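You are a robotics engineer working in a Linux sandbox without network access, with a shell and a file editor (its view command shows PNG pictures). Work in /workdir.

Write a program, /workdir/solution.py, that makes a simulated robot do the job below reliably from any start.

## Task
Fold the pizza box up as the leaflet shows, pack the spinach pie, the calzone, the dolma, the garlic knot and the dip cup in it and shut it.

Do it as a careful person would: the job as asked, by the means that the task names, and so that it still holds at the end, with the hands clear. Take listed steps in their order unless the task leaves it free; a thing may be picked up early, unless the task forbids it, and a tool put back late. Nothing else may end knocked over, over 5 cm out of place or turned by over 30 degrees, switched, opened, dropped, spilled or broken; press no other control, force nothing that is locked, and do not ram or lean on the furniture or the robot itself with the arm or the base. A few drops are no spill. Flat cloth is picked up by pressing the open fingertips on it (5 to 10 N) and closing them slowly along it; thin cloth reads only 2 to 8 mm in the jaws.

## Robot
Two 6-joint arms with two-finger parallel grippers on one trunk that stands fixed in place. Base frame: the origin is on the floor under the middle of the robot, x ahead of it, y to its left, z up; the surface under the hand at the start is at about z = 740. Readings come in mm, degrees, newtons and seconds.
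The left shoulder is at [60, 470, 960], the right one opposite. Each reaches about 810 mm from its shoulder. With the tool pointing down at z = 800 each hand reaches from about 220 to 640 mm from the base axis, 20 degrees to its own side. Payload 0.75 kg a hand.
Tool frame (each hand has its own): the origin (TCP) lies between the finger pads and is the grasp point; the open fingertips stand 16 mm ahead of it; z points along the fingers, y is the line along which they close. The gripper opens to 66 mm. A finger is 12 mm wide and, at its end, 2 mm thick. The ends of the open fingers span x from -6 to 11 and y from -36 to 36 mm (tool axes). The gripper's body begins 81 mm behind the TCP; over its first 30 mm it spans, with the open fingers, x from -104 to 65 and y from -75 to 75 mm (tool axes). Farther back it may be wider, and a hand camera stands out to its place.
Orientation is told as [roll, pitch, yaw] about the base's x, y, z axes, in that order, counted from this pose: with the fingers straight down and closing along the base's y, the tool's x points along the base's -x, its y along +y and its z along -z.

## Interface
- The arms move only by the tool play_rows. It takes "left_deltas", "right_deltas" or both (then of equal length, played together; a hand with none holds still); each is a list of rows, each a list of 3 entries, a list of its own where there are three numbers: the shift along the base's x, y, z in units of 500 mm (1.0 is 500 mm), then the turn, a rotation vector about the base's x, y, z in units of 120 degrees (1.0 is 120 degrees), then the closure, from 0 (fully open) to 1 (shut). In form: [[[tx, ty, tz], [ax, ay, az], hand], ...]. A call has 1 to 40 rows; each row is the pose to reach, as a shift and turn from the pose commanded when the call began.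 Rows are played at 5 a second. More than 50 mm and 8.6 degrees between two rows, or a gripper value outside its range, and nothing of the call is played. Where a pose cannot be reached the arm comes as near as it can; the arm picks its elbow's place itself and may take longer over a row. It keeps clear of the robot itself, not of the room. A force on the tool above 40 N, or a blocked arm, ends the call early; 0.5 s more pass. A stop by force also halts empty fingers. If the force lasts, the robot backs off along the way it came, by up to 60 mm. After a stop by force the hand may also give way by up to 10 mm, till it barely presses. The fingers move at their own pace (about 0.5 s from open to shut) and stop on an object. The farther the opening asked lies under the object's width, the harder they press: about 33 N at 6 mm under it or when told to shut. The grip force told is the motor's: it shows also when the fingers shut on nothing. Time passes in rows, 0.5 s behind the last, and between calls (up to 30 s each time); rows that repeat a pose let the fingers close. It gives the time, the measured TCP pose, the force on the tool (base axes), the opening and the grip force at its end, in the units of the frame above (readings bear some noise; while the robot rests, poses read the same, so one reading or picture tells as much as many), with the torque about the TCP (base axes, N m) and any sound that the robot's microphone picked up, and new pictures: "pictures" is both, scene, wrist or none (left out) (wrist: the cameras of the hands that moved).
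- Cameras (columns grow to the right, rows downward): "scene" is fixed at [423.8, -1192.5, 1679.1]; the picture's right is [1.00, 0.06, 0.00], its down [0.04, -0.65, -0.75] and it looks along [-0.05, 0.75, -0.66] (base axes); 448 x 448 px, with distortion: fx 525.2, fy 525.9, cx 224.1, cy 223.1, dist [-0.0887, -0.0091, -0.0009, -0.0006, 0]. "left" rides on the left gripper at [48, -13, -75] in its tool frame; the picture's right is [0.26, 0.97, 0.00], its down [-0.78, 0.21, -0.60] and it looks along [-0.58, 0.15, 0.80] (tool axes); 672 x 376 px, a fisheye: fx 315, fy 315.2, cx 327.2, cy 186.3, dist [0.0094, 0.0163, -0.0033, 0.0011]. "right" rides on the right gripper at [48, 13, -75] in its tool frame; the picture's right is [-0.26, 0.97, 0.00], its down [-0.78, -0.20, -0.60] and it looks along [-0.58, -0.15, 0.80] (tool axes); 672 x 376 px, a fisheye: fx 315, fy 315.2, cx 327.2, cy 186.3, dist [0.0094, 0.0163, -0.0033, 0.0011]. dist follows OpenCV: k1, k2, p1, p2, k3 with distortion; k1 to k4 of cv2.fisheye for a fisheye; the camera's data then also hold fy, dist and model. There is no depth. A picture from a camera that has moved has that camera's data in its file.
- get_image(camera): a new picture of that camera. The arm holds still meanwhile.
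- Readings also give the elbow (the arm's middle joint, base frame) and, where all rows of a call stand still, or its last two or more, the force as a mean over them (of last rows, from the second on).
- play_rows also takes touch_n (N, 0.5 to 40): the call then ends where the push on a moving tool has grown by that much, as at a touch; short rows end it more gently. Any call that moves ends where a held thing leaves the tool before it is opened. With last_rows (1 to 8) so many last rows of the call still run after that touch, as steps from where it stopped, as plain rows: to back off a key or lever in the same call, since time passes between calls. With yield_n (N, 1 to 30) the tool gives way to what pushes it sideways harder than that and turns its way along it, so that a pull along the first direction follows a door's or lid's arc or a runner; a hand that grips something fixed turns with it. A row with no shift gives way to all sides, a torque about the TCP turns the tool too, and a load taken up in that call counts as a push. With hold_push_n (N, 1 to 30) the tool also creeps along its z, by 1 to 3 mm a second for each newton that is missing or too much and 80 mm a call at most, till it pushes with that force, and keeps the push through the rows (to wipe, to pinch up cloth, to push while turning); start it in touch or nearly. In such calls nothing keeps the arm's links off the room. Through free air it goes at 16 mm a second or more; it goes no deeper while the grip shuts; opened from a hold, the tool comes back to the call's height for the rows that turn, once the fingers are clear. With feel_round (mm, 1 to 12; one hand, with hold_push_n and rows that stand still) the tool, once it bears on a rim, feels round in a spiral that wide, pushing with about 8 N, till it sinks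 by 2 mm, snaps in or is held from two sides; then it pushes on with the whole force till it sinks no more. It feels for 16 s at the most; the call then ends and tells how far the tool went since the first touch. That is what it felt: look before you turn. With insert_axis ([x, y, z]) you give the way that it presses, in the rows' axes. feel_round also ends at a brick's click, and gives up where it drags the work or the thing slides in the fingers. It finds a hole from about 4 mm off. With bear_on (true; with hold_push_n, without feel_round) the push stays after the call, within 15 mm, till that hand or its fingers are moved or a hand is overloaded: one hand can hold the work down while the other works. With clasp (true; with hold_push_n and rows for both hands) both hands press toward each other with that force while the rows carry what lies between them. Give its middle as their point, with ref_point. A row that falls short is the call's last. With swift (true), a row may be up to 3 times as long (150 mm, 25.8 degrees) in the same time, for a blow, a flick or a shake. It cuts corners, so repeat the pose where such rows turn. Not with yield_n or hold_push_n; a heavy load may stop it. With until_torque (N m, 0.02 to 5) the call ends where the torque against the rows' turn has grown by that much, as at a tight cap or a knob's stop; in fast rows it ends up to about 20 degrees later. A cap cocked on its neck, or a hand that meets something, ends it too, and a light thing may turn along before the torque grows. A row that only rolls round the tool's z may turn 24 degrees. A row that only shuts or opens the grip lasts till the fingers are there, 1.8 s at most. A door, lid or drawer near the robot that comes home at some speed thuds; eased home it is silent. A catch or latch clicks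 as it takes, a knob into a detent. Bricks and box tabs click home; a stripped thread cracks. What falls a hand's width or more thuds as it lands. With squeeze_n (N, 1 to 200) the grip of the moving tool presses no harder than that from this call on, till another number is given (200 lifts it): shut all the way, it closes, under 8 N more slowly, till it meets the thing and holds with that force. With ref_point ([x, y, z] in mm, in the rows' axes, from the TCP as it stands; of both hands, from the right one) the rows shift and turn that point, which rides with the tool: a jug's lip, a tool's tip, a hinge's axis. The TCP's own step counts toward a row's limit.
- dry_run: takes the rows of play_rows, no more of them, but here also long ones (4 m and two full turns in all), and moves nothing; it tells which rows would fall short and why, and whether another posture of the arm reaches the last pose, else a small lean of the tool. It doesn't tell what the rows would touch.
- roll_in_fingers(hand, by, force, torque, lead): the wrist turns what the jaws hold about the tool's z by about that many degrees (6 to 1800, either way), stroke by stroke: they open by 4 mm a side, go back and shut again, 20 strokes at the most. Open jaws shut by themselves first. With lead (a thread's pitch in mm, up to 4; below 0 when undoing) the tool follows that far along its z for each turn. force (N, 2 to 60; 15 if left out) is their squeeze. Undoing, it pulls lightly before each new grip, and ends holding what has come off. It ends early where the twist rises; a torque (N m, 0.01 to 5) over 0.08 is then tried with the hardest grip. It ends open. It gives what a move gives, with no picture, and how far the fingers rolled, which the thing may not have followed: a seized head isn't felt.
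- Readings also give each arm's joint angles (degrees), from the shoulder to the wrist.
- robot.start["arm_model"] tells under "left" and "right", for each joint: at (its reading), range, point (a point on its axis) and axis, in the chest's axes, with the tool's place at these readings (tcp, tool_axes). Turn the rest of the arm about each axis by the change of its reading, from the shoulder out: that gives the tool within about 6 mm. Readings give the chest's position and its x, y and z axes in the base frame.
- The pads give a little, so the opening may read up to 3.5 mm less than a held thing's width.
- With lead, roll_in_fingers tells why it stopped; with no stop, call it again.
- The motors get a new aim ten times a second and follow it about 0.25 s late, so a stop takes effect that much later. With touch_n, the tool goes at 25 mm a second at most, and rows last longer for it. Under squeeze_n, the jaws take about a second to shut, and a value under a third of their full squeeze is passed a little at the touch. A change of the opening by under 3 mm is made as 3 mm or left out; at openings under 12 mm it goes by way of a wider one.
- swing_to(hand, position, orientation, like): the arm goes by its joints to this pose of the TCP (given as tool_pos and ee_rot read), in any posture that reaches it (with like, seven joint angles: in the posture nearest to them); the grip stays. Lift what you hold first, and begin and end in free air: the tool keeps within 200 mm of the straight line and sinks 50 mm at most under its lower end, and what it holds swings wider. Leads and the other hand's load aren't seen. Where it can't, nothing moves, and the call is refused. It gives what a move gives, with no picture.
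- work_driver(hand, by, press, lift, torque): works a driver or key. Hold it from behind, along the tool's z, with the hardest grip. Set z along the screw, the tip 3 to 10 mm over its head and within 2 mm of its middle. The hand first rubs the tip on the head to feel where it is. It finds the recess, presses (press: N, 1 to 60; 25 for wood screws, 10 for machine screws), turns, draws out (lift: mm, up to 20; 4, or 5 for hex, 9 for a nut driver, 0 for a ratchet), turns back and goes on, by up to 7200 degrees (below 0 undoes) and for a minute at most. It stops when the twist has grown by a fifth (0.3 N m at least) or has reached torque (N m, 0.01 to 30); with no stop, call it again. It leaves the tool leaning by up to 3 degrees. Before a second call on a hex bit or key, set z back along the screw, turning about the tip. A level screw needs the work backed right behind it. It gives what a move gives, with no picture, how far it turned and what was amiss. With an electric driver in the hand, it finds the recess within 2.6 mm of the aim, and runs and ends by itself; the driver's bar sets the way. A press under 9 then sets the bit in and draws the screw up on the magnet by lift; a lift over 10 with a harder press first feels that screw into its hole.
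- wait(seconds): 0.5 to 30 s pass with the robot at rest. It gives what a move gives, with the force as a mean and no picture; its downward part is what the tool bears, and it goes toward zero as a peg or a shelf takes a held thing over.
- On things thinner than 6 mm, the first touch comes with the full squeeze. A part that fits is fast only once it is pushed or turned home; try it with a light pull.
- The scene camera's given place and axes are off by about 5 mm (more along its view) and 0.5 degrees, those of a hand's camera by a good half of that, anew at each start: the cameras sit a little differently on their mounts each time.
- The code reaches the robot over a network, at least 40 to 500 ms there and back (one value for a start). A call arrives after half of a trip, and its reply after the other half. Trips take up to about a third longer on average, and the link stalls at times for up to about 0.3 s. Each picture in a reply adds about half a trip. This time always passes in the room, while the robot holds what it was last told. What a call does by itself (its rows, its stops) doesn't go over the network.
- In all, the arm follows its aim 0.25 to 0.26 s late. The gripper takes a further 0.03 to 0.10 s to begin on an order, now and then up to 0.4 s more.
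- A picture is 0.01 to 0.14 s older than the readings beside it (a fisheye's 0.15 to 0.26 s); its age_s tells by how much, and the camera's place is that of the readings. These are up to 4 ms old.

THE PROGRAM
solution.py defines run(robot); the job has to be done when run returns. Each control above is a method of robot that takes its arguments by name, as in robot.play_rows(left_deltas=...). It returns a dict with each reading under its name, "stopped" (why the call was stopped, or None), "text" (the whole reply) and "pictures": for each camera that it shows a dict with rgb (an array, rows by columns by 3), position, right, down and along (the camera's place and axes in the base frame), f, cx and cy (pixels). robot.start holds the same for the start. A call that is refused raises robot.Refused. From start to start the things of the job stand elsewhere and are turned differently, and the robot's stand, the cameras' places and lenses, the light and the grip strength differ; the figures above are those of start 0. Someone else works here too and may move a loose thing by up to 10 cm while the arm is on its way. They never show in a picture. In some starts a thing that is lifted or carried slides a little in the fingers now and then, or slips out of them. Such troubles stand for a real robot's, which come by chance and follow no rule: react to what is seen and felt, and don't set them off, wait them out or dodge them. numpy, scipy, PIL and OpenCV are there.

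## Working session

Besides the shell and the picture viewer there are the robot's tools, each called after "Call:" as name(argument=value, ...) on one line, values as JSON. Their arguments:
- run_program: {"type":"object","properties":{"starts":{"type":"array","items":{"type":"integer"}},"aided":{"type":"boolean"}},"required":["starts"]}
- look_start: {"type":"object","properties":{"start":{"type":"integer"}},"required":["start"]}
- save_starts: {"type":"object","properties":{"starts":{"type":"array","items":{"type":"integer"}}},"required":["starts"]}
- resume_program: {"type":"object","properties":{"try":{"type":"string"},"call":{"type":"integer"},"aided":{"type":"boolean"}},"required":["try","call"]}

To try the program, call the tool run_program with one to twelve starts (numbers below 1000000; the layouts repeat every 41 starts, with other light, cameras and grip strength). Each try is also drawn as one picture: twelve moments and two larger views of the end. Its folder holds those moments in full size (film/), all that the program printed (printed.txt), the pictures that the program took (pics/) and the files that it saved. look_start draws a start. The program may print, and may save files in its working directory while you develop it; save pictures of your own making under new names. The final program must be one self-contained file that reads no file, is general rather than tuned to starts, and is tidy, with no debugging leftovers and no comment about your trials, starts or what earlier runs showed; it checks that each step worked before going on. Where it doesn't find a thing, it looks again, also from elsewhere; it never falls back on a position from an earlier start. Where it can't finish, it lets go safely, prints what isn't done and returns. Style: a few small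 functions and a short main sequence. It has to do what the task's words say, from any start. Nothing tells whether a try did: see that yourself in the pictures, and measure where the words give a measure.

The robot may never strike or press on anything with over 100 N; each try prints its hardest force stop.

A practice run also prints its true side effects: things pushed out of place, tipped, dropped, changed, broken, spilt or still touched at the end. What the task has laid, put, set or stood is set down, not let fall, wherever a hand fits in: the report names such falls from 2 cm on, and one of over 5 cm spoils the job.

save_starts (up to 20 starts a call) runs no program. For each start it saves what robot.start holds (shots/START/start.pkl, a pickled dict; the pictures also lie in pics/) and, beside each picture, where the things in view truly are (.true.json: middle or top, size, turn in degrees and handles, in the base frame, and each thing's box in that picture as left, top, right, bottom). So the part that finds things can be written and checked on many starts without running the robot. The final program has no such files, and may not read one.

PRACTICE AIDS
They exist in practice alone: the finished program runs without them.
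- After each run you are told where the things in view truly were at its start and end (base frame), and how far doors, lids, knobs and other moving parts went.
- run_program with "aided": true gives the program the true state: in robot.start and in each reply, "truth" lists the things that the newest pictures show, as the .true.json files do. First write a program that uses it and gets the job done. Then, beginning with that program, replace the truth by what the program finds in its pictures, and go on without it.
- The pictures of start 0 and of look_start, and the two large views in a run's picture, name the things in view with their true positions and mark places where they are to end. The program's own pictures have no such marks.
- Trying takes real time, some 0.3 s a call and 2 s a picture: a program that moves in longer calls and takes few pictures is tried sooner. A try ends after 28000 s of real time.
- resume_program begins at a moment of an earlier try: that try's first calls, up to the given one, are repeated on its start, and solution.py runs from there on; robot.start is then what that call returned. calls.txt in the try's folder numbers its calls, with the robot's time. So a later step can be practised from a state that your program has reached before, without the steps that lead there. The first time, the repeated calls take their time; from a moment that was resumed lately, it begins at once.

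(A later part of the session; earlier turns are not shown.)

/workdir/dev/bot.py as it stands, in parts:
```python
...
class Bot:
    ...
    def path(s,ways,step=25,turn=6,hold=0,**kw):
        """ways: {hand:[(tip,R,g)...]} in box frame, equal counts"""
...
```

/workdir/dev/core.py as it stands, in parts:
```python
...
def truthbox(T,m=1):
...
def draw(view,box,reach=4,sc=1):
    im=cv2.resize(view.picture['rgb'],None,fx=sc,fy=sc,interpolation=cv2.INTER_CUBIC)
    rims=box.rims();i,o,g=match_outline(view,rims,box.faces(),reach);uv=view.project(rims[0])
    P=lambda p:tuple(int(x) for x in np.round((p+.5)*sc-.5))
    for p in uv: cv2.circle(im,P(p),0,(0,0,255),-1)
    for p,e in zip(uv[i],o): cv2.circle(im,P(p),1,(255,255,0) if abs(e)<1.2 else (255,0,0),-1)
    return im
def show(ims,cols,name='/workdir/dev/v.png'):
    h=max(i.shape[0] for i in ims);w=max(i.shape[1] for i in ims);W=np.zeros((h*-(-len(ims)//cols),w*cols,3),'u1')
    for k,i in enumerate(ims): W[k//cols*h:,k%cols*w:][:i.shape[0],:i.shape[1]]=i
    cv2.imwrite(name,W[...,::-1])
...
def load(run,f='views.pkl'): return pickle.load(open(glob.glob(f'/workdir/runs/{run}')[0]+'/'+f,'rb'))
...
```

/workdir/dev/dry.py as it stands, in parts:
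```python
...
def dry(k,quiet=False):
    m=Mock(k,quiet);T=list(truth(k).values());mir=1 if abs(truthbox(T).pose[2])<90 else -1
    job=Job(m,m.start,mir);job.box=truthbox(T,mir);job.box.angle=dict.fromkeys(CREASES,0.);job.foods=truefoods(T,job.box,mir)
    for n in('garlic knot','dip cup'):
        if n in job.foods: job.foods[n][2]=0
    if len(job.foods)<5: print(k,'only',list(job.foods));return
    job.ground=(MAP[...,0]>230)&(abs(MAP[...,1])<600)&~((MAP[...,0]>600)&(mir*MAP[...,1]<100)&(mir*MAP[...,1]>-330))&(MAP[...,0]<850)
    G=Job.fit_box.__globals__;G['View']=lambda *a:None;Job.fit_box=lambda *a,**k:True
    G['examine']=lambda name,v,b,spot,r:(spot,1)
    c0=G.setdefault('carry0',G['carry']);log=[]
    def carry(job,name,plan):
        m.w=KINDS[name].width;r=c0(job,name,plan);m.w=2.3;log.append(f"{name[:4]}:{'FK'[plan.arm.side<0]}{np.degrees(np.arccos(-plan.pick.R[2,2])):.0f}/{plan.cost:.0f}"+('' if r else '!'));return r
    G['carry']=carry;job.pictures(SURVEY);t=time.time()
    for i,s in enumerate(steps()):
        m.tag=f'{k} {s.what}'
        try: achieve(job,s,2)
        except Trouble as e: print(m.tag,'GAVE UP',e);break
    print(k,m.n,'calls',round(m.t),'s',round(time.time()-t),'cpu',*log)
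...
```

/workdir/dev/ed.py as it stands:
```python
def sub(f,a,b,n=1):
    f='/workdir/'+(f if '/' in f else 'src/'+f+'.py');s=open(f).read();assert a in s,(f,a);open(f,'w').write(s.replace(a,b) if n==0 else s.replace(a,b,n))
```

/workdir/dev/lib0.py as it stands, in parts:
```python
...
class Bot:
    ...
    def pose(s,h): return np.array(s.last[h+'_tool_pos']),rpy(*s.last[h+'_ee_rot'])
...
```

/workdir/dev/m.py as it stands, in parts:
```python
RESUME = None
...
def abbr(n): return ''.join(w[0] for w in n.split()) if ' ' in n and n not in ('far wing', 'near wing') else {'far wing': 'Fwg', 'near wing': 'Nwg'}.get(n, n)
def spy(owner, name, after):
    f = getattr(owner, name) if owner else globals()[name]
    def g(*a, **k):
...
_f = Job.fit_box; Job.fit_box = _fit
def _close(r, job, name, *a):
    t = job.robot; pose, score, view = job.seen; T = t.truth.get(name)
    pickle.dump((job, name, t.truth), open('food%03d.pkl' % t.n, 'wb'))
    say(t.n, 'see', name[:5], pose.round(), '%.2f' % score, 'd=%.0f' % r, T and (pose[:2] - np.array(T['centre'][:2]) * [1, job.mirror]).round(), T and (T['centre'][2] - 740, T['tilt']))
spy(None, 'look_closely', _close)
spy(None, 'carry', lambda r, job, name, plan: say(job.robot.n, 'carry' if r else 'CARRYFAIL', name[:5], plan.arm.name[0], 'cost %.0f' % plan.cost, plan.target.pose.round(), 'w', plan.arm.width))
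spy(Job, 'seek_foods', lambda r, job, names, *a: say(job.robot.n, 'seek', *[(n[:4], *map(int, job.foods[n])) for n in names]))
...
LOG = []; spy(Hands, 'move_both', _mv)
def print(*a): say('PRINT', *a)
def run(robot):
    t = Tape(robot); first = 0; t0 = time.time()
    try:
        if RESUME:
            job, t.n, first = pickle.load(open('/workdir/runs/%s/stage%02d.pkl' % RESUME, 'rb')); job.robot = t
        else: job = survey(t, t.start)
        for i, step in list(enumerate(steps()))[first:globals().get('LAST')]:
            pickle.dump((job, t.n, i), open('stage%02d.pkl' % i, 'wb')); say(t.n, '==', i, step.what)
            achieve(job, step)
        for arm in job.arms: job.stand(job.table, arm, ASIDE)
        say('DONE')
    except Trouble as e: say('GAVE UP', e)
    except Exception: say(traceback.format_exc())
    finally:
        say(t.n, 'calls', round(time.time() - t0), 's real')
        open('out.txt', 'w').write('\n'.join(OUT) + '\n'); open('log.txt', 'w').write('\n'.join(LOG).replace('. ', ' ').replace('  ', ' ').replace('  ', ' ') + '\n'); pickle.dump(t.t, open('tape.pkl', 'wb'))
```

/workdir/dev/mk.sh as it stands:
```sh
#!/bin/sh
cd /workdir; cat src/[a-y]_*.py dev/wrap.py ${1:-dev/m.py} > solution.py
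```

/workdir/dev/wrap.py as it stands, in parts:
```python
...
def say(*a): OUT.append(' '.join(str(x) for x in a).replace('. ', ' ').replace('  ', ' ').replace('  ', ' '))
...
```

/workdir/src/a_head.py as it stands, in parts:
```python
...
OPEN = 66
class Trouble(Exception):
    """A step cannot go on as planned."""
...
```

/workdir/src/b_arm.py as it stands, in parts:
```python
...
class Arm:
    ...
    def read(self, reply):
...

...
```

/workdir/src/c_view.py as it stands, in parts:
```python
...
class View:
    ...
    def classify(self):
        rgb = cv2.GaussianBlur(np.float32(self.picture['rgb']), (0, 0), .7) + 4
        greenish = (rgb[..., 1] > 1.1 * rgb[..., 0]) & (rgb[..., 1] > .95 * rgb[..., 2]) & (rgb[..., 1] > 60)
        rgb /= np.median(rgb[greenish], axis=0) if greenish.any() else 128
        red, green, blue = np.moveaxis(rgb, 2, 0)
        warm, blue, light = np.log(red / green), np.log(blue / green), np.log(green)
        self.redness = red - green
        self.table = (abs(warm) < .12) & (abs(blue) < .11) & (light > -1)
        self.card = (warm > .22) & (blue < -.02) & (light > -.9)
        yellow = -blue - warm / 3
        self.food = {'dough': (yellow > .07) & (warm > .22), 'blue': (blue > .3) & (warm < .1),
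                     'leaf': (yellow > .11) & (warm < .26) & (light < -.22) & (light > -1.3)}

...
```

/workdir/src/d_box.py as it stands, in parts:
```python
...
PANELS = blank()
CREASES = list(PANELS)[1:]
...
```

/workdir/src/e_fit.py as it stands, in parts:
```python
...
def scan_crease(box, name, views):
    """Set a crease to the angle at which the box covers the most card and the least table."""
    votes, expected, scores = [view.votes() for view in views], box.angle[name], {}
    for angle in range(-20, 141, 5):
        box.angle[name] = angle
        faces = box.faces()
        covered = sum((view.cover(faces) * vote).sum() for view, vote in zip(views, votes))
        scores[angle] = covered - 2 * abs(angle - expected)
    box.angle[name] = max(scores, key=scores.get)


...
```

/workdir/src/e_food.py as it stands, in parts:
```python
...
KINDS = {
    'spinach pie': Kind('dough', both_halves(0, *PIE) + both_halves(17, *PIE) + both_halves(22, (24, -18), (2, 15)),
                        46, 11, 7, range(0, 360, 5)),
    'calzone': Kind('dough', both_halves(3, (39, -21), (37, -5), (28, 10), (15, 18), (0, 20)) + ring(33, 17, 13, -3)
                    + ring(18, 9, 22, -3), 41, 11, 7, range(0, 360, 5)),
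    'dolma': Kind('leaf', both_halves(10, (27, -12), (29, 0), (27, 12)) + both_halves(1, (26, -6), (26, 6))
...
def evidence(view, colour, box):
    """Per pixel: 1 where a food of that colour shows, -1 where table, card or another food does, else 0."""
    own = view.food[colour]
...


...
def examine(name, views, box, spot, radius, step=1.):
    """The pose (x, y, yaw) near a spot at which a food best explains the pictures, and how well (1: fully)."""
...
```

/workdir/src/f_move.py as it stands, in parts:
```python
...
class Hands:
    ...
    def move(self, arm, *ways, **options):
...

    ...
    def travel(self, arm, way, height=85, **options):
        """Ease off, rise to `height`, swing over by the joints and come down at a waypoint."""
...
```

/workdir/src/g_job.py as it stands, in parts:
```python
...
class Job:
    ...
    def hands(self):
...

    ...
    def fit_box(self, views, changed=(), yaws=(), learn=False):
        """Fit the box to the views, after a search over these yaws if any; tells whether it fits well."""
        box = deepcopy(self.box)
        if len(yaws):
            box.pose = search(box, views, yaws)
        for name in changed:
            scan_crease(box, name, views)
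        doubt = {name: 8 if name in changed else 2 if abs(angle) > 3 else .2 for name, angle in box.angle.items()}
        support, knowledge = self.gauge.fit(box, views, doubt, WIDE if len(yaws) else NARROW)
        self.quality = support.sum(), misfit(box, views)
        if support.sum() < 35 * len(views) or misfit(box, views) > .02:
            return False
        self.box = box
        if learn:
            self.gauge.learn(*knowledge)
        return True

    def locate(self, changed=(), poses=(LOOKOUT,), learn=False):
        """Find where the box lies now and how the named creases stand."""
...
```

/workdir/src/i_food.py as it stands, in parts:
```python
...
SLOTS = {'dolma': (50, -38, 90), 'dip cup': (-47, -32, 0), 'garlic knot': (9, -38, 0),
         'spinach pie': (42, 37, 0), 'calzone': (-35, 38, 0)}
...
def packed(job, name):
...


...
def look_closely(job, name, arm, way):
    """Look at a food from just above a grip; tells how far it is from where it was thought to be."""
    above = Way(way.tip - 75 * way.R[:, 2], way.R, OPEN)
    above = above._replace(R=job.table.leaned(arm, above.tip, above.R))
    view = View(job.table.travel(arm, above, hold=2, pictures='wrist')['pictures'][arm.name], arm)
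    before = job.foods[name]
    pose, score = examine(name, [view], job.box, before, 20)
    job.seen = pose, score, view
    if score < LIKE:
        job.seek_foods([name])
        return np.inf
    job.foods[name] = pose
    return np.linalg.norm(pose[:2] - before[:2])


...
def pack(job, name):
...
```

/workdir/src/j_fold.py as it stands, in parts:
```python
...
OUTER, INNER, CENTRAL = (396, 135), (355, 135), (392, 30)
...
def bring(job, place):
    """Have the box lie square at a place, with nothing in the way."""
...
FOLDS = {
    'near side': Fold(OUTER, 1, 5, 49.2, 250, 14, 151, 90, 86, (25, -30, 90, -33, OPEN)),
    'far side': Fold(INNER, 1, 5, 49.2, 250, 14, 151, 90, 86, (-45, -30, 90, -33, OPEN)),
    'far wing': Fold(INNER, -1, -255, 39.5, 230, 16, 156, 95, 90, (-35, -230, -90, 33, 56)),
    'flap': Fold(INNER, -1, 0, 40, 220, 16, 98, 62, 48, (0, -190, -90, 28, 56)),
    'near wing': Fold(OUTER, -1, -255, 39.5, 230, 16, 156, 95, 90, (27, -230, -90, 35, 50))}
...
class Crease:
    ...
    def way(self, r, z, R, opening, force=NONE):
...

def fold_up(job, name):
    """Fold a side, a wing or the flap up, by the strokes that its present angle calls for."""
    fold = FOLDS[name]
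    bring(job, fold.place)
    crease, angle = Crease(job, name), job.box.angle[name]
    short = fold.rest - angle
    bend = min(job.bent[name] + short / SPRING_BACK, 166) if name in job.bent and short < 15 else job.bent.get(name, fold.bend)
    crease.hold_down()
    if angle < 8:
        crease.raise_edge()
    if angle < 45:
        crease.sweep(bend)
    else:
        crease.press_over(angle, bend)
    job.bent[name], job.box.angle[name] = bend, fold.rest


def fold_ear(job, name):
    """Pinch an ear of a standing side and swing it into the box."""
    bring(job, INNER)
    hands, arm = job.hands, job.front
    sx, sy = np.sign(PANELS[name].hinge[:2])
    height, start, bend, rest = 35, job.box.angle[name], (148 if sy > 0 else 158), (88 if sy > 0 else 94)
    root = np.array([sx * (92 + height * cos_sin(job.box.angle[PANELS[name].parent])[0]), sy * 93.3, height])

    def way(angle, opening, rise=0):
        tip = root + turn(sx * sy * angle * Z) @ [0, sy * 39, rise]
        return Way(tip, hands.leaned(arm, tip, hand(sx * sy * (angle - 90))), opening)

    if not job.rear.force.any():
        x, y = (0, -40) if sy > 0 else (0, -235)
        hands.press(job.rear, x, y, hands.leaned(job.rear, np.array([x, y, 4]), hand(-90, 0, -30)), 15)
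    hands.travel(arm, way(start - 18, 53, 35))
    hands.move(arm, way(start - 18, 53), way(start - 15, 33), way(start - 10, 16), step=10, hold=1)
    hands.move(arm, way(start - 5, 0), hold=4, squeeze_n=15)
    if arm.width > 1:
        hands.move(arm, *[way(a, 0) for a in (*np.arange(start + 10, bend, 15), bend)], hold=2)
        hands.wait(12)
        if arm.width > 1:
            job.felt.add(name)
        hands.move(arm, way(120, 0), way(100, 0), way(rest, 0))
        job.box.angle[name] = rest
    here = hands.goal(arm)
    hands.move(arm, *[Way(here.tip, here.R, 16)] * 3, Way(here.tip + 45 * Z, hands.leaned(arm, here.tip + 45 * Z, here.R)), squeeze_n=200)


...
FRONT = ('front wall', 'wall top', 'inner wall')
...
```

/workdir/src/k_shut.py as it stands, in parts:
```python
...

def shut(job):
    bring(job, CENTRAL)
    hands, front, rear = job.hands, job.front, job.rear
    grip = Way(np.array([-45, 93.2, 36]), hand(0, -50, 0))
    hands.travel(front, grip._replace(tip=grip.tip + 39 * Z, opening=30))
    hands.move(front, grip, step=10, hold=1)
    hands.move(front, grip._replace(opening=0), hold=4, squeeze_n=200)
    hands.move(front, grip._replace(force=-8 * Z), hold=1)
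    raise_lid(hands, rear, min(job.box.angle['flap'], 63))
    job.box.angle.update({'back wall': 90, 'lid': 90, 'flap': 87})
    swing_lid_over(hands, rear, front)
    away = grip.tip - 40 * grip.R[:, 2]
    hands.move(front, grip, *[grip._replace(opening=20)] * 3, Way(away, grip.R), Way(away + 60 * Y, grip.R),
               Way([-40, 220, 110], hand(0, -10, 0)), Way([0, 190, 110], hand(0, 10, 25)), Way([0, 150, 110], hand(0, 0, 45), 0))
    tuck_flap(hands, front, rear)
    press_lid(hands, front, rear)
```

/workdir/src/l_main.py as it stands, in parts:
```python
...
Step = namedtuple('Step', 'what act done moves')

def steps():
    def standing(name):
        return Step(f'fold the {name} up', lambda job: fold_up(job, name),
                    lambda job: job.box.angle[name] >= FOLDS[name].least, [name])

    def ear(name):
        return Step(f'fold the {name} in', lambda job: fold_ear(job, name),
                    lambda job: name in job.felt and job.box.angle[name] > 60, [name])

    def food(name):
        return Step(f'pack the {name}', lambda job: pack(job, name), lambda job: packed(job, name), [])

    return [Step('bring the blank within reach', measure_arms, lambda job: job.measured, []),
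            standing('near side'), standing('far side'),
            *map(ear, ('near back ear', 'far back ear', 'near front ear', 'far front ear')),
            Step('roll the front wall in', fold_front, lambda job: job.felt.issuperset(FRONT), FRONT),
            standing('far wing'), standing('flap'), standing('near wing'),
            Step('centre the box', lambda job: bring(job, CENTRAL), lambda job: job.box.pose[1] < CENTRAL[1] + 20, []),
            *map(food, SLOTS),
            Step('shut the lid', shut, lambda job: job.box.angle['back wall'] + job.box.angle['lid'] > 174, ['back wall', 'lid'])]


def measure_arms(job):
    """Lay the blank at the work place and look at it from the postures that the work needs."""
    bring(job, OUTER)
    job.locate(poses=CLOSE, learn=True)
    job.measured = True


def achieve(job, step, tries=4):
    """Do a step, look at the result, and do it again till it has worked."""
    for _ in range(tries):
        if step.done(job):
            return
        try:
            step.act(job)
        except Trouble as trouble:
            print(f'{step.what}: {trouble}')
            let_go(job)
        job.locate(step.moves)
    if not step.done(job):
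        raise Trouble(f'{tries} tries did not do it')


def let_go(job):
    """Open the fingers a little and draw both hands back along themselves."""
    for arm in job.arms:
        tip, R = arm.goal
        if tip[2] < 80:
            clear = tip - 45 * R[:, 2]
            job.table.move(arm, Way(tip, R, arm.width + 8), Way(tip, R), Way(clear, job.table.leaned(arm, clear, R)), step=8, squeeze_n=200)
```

View /workdir/dev/v.png

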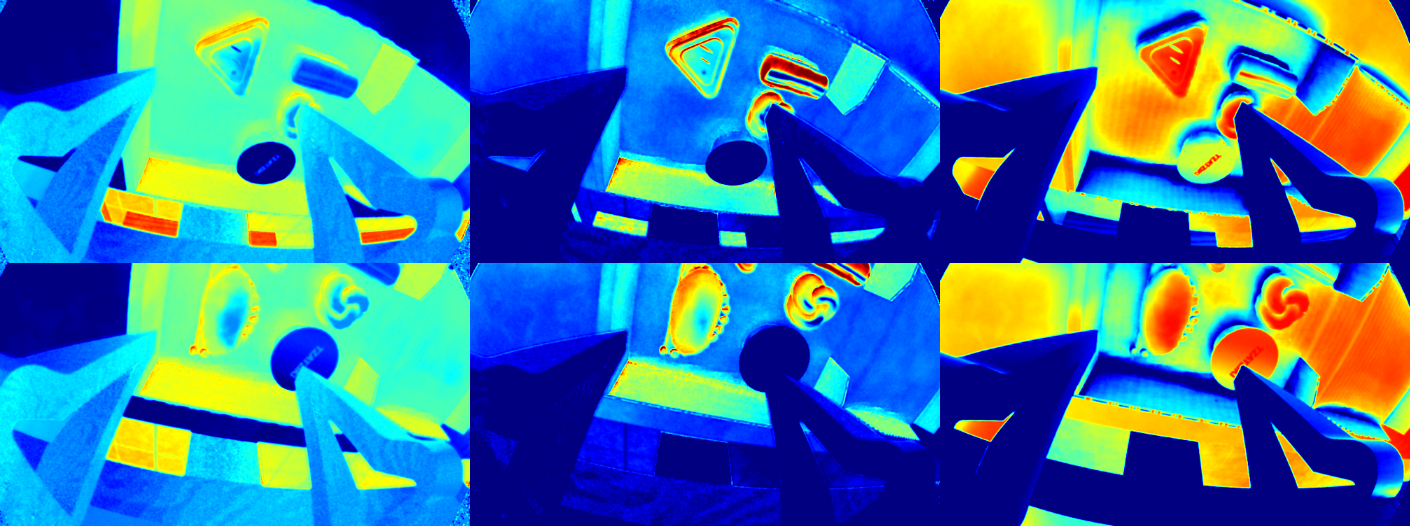

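```bash
cd /workdir/dev; cat > w3.py <<'E'
from core import *
job,V,ch,yaws,T=load(sys.argv[1],f'fit{sys.argv[2]}.pkl')
tb=truthbox(list(T.values()),job.mirror)
if len(sys.argv)>3:
    for n,a in tb.angle.items():
        if np.isfinite(a): job.box.angle[n]=a
    ch=()
print(_f(job,V,ch),job.quality,job.box.pose-tb.pose,{abbr(n):(round(a),tb.angle[n]) for n,a in job.box.angle.items()})
show([draw(v,job.box,4,2) for v in V[:2]],1)
E
sed -i 's/^exec(open(.\/workdir\/dev\/wrap.py.).read())/_tb=truthbox;exec(open("\/workdir\/dev\/wrap.py").read());_f=Job.fit_box\ndef abbr(n): return "".join(w[0] for w in n.split())/' core.py; python w3.py 059_start0 322 1
```

```text
Traceback (most recent call last):
  File "/workdir/dev/w3.py", line 8, in <module>
    print(_f(job,V,ch),job.quality,job.box.pose-tb.pose,{abbr(n):(round(a),tb.angle[n]) for n,a in job.box.angle.items()})
          ^^
NameError: name '_f' is not defined
```

View /workdir/dev/v.png

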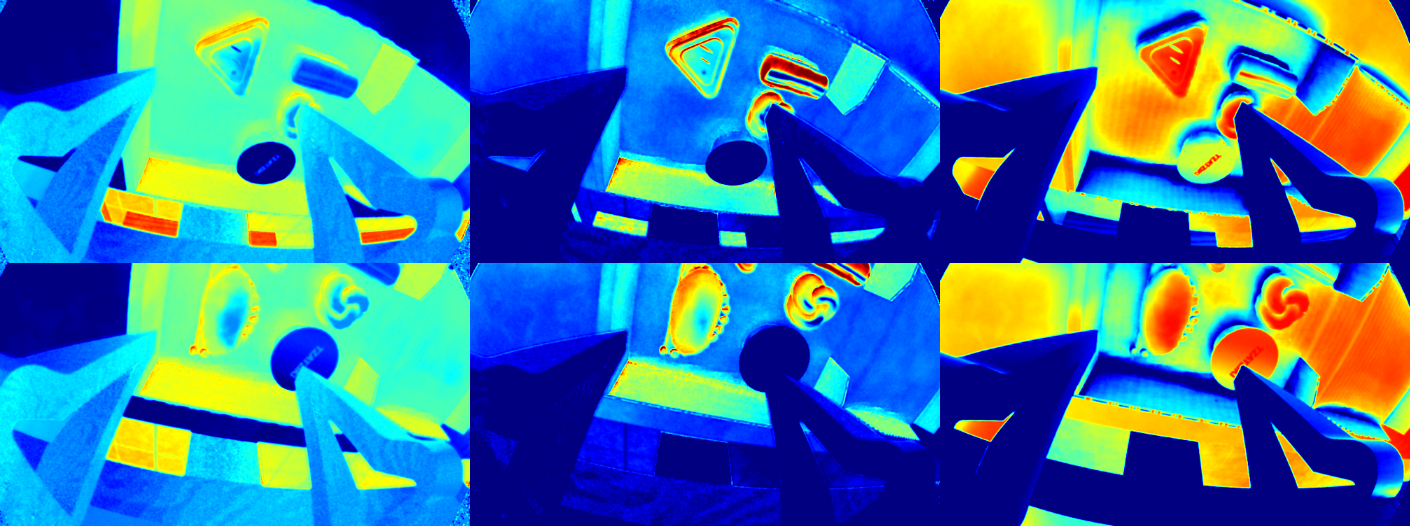

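```bash
cd /workdir/dev; grep -n "wrap.py" core.py; echo '_f=Job.fit_box
def abbr(n): return "".join(w[0] for w in n.split())' >> core.py; python w3.py 059_start0 322 1
```

```text
28:_tb=truthbox;exec(open("/workdir/dev/wrap.py").read());_f=Job.fit_boxTraceback (most recent call last):
  File "/workdir/dev/w3.py", line 8, in <module>
    print(_f(job,V,ch),job.quality,job.box.pose-tb.pose,{abbr(n):(round(a),tb.angle[n]) for n,a in job.box.angle.items()})
          ^^
NameError: name '_f' is not defined
```

View /workdir/dev/v.png

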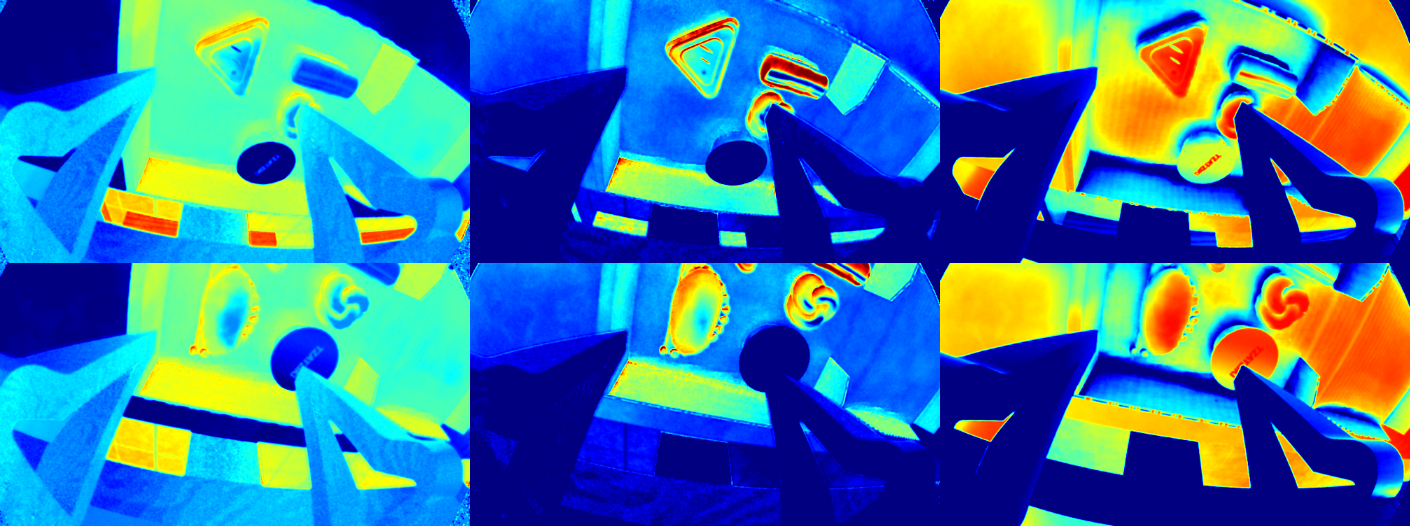

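```bash
cd /workdir/dev; sed -i 's/_f(job,V,ch)/job.fit_box(V,ch)/' w3.py; python w3.py 059_start0 322 1
```

```text
True (np.int64(724), np.float64(0.00019311494404748594)) [ 5.4 -2.4 -0.1] {'fw': (95, 96.7), 'wt': (90, 90.4), 'iw': (89, 88.8), 'bw': (0, nan), 'l': (0, 0.0), 'f': (66, 66.2), 'fs': (92, 90.3), 'ffe': (85, nan), 'fbe': (95, nan), 'ns': (90, nan), 'nfe': (89, 89.6), 'nbe': (95, nan), 'nw': (93, 94.2)}
```

View /workdir/dev/v.png

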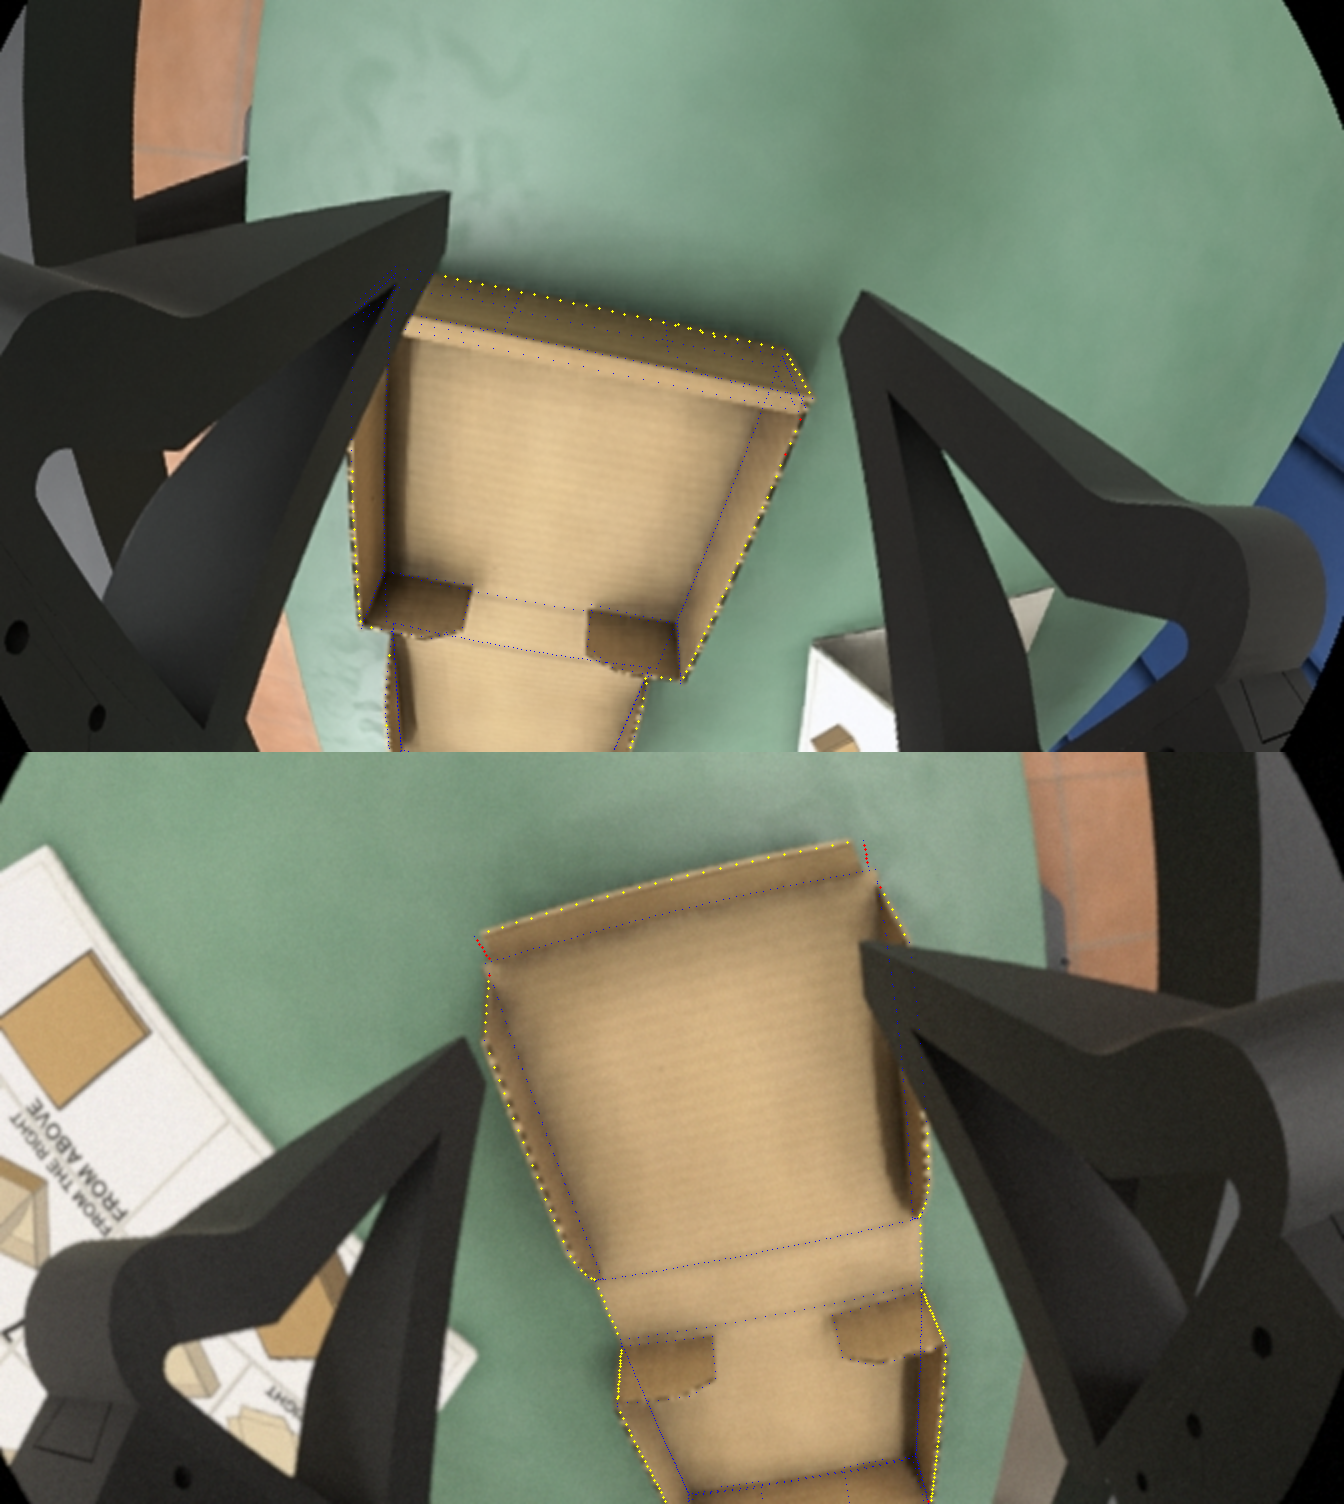

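```bash
cd /workdir/dev; cat > /tmp/e.py <<'E'
import sys;sys.path.insert(0,'/workdir/dev')
from ed import sub
sub('c_view',"""{'dough': (yellow > .07) & (warm > .22), 'blue': (blue > .3) & (warm < .1),
""","""{'dough': (yellow > .07 - .2 * np.minimum(light, 0)) & (warm > .22) & (light > -.5),
                     'blue': (blue > .3) & (warm < .1),
""")
sub('e_fit',"range(-20, 141, 5)","range(-60 if 'ear' in name else 0, 141, 5)")
sub('j_fold',"(-45, -30, 90, -33, OPEN)","(-25, -30, 90, -33, OPEN)")
sub('j_fold',"""    job.bent[name], job.box.angle[name] = bend, fold.rest
""","""    job.bent[name], job.box.angle[name] = bend, fold.rest
    job.box.angle.update(dict.fromkeys(ears_of(name), -35))    # bent over, a side pushes its ears outward
""")
sub('j_fold',"def fold_up(","""def ears_of(name):
    return [ear for ear in CREASES if 'ear' in ear.split() and PANELS[ear].parent == name]


def fold_up(""")
sub('e_fit',"'ear' in name else","'ear' in name.split() else")
sub('j_fold',"35, job.box.angle[name], (148","35, max(job.box.angle[name], -30), (148")
sub('j_fold',"""    hands.travel(arm, way(start - 18, 53, 35))
    hands.move(arm, way(start - 18, 53), way(start - 15, 33), way(start - 10, 16), step=10, hold=1)
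    hands.move(arm, way(start - 5, 0), hold=4""","""    hands.travel(arm, way(start, 53, 35))
    hands.move(arm, way(start, 53), way(start + 3, 33), way(start + 6, 16), step=10, hold=1)
    hands.move(arm, way(start + 10, 0), hold=4""")
sub('j_fold',"np.arange(start + 10, bend, 15)","np.arange(start + 20, bend, 15)")
sub('g_job',"""        doubt = {name: 8 if name in changed else 2 if abs(angle) > 3 else .2 for name, angle in box.angle.items()}
""","""        doubt = {name: 8 if name in changed else 2 if abs(angle) > 3 else .2 for name, angle in box.angle.items()}
        if 'inner wall' in self.felt:
            doubt.update({'wall top': .2, 'inner wall': .2})
""")
sub('g_job',"""        for name in changed:
            scan_crease""","""        for name in [name for name in changed if name not in self.felt]:
            scan_crease""")
s=open('/workdir/src/l_main.py').read()
a=s.index('def steps');b=s.index('def measure_arms')
s=s[:a]+'''def stages():
    """The leaflet's steps in their order, in groups that are checked together."""
    def standing(name):
        return Step(f'fold the {name} up', lambda job: fold_up(job, name),
                    lambda job: job.box.angle[name] >= FOLDS[name].least, [name, *ears_of(name)])

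    def ear(name):
        return Step(f'fold the {name} in', lambda job: fold_ear(job, name),
                    lambda job: name in job.felt and job.box.angle[name] > 60, [name])

    def food(name):
        return Step(f'pack the {name}', lambda job: pack(job, name), lambda job: packed(job, name), [])

    return [[Step('bring the blank within reach', measure_arms, lambda job: job.measured, [])],
            [standing('near side'), standing('far side')],
            [ear('near back ear'), ear('far back ear'), ear('near front ear'), ear('far front ear')],
            [Step('roll the front wall in', fold_front, lambda job: job.felt.issuperset(FRONT), FRONT)],
            [standing('far wing'), standing('flap'), standing('near wing')],
            [Step('centre the box', lambda job: bring(job, CENTRAL), lambda job: job.box.pose[1] < CENTRAL[1] + 20, [])],
            [food(name) for name in SLOTS],
            [Step('shut the lid', shut, is_shut, ['back wall', 'lid'])]]


'''+s[b:]
a=s.index('def achieve');b=s.index('def let_go')
s=s[:a]+'''def attempt(job, step):
    try:
        step.act(job)
    except Trouble as trouble:
        print(f'{step.what}: {trouble}')
        let_go(job)
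    job.locate(step.moves)


def achieve(job, stage, tries=5):
    """Do the first step that is not done and look at the result, till all of the stage is done."""
    tried = []
    while step := next((step for step in stage if not step.done(job)), None):
        if tried.count(step) == tries:
            raise Trouble(f'could not {step.what} in {tries} tries')
        tried.append(step)
        attempt(job, step)


'''+s[b:]
open('/workdir/src/l_main.py','w').write(s)
sub('k_shut',"def shut(job):","""def is_shut(job):
    return job.box.angle['back wall'] + job.box.angle['lid'] > 174


def shut(job):""")
sub('dev/m.py',"""        for i, step in list(enumerate(steps()))[first:globals().get('LAST')]:
            pickle.dump((job, t.n, i), open('stage%02d.pkl' % i, 'wb')); say(t.n, '==', i, step.what)
            achieve(job, step)
""","""        for STAGE[0], stage in list(enumerate(stages()))[first:globals().get('LAST')]:
            achieve(job, stage)
""")
sub('dev/m.py',"def print(*a)","""STAGE = [0]
def _att(job, step):
    t = job.robot; pickle.dump((job, t.n, STAGE[0]), open('stage%03d.pkl' % t.n, 'wb')); say(t.n, '==', step.what); _a(job, step)
_a = attempt; attempt = _att
def print(*a)""")
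sub('dev/m.py',"stage%02d.pkl' % RESUME","stage%03d.pkl' % RESUME")
s=open('/workdir/dev/m.py').read()
a=s.index('def _close');b=s.index("spy(None, 'carry'")
s=s[:a]+'''JOB = []
spy(Job, '__init__', lambda r, job, *a: JOB.append(job))
def _close(r, name, views, box, spot, radius, step=1.):
    if step != 1: return
    job = JOB[-1]; t = job.robot; pose, score = r; T = t.fresh.get(name)
    pickle.dump((job, name, views, spot, t.truth), open('food%03d.pkl' % t.n, 'wb'))
    say(t.n, 'see', name[:5], pose.round(), '%.2f' % score, 'd=%.0f' % np.linalg.norm(pose[:2] - spot[:2]), T and (pose[:2] - np.array(T['centre'][:2]) * [1, job.mirror]).round(), T and (T['tilt'] or ''))
spy(None, 'examine', _close)
def _seek(names, views, box):
    t = JOB[-1].robot; pickle.dump((JOB[-1], views, t.truth), open('seek%03d.pkl' % t.n, 'wb')); return _ff(names, views, box)
_ff = find_foods; find_foods = _seek
'''+s[b:]
s=s.replace("job.robot = t\n","job.robot = t; JOB.append(job)\n")
open('/workdir/dev/m.py','w').write(s)
sub('i_food',"    job.seen = pose, score, view\n","")
sub('dev/dry.py',"for i,s in enumerate(steps()):","for i,s in enumerate(sum(stages(),[])):")
sub('dev/dry.py',"achieve(job,s,2)","achieve(job,[s],2)")
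E
python /tmp/e.py; cat > w1.py <<'E'
from core import *
ims=[]
for f in sys.argv[2:]:
    d=load(sys.argv[1],f'food{f}.pkl');job,name=d[:2];view=job.seen[2] if len(d)==3 else d[2][0];spot=job.seen[0] if len(d)==3 else d[3]
    e=evidence(view,KINDS[name].colour,job.box)
    ims+=[view.picture['rgb'],np.uint8(np.dstack([e*127+127]*3))];print(name,*examine(name,[view],job.box,spot,20))
show(ims,2)
E
python w1.py 059_start0 019 032 335 351 356 422 439; python dry.py 0 | grep -v "hands\|low body\|leaflet" | tail; sh mk.sh
```

```text
calzone [428.  379.5 330. ] 0.9092774704650317
spinach pie [453. 288. 245.] 0.9075108057842068
dolma [441.1 -11.5  90. ] 0.8748721240691659
dip cup [350.3   8.1   0. ] 0.8458168361834437
garlic knot [ 321. -584.    0.] 0.8604474332541012
spinach pie [431.5  64.1   0. ] 0.8086835736329361
calzone [363.9  68.3 180. ] 0.8018234571198817
0 396 calls 1194 s 12 cpu calz:F0/28 spin:F0/40 dip :F0/48 dolm:K0/4 dip :F0/0 garl:K0/0 spin:F0/3 calz:F0/3
```

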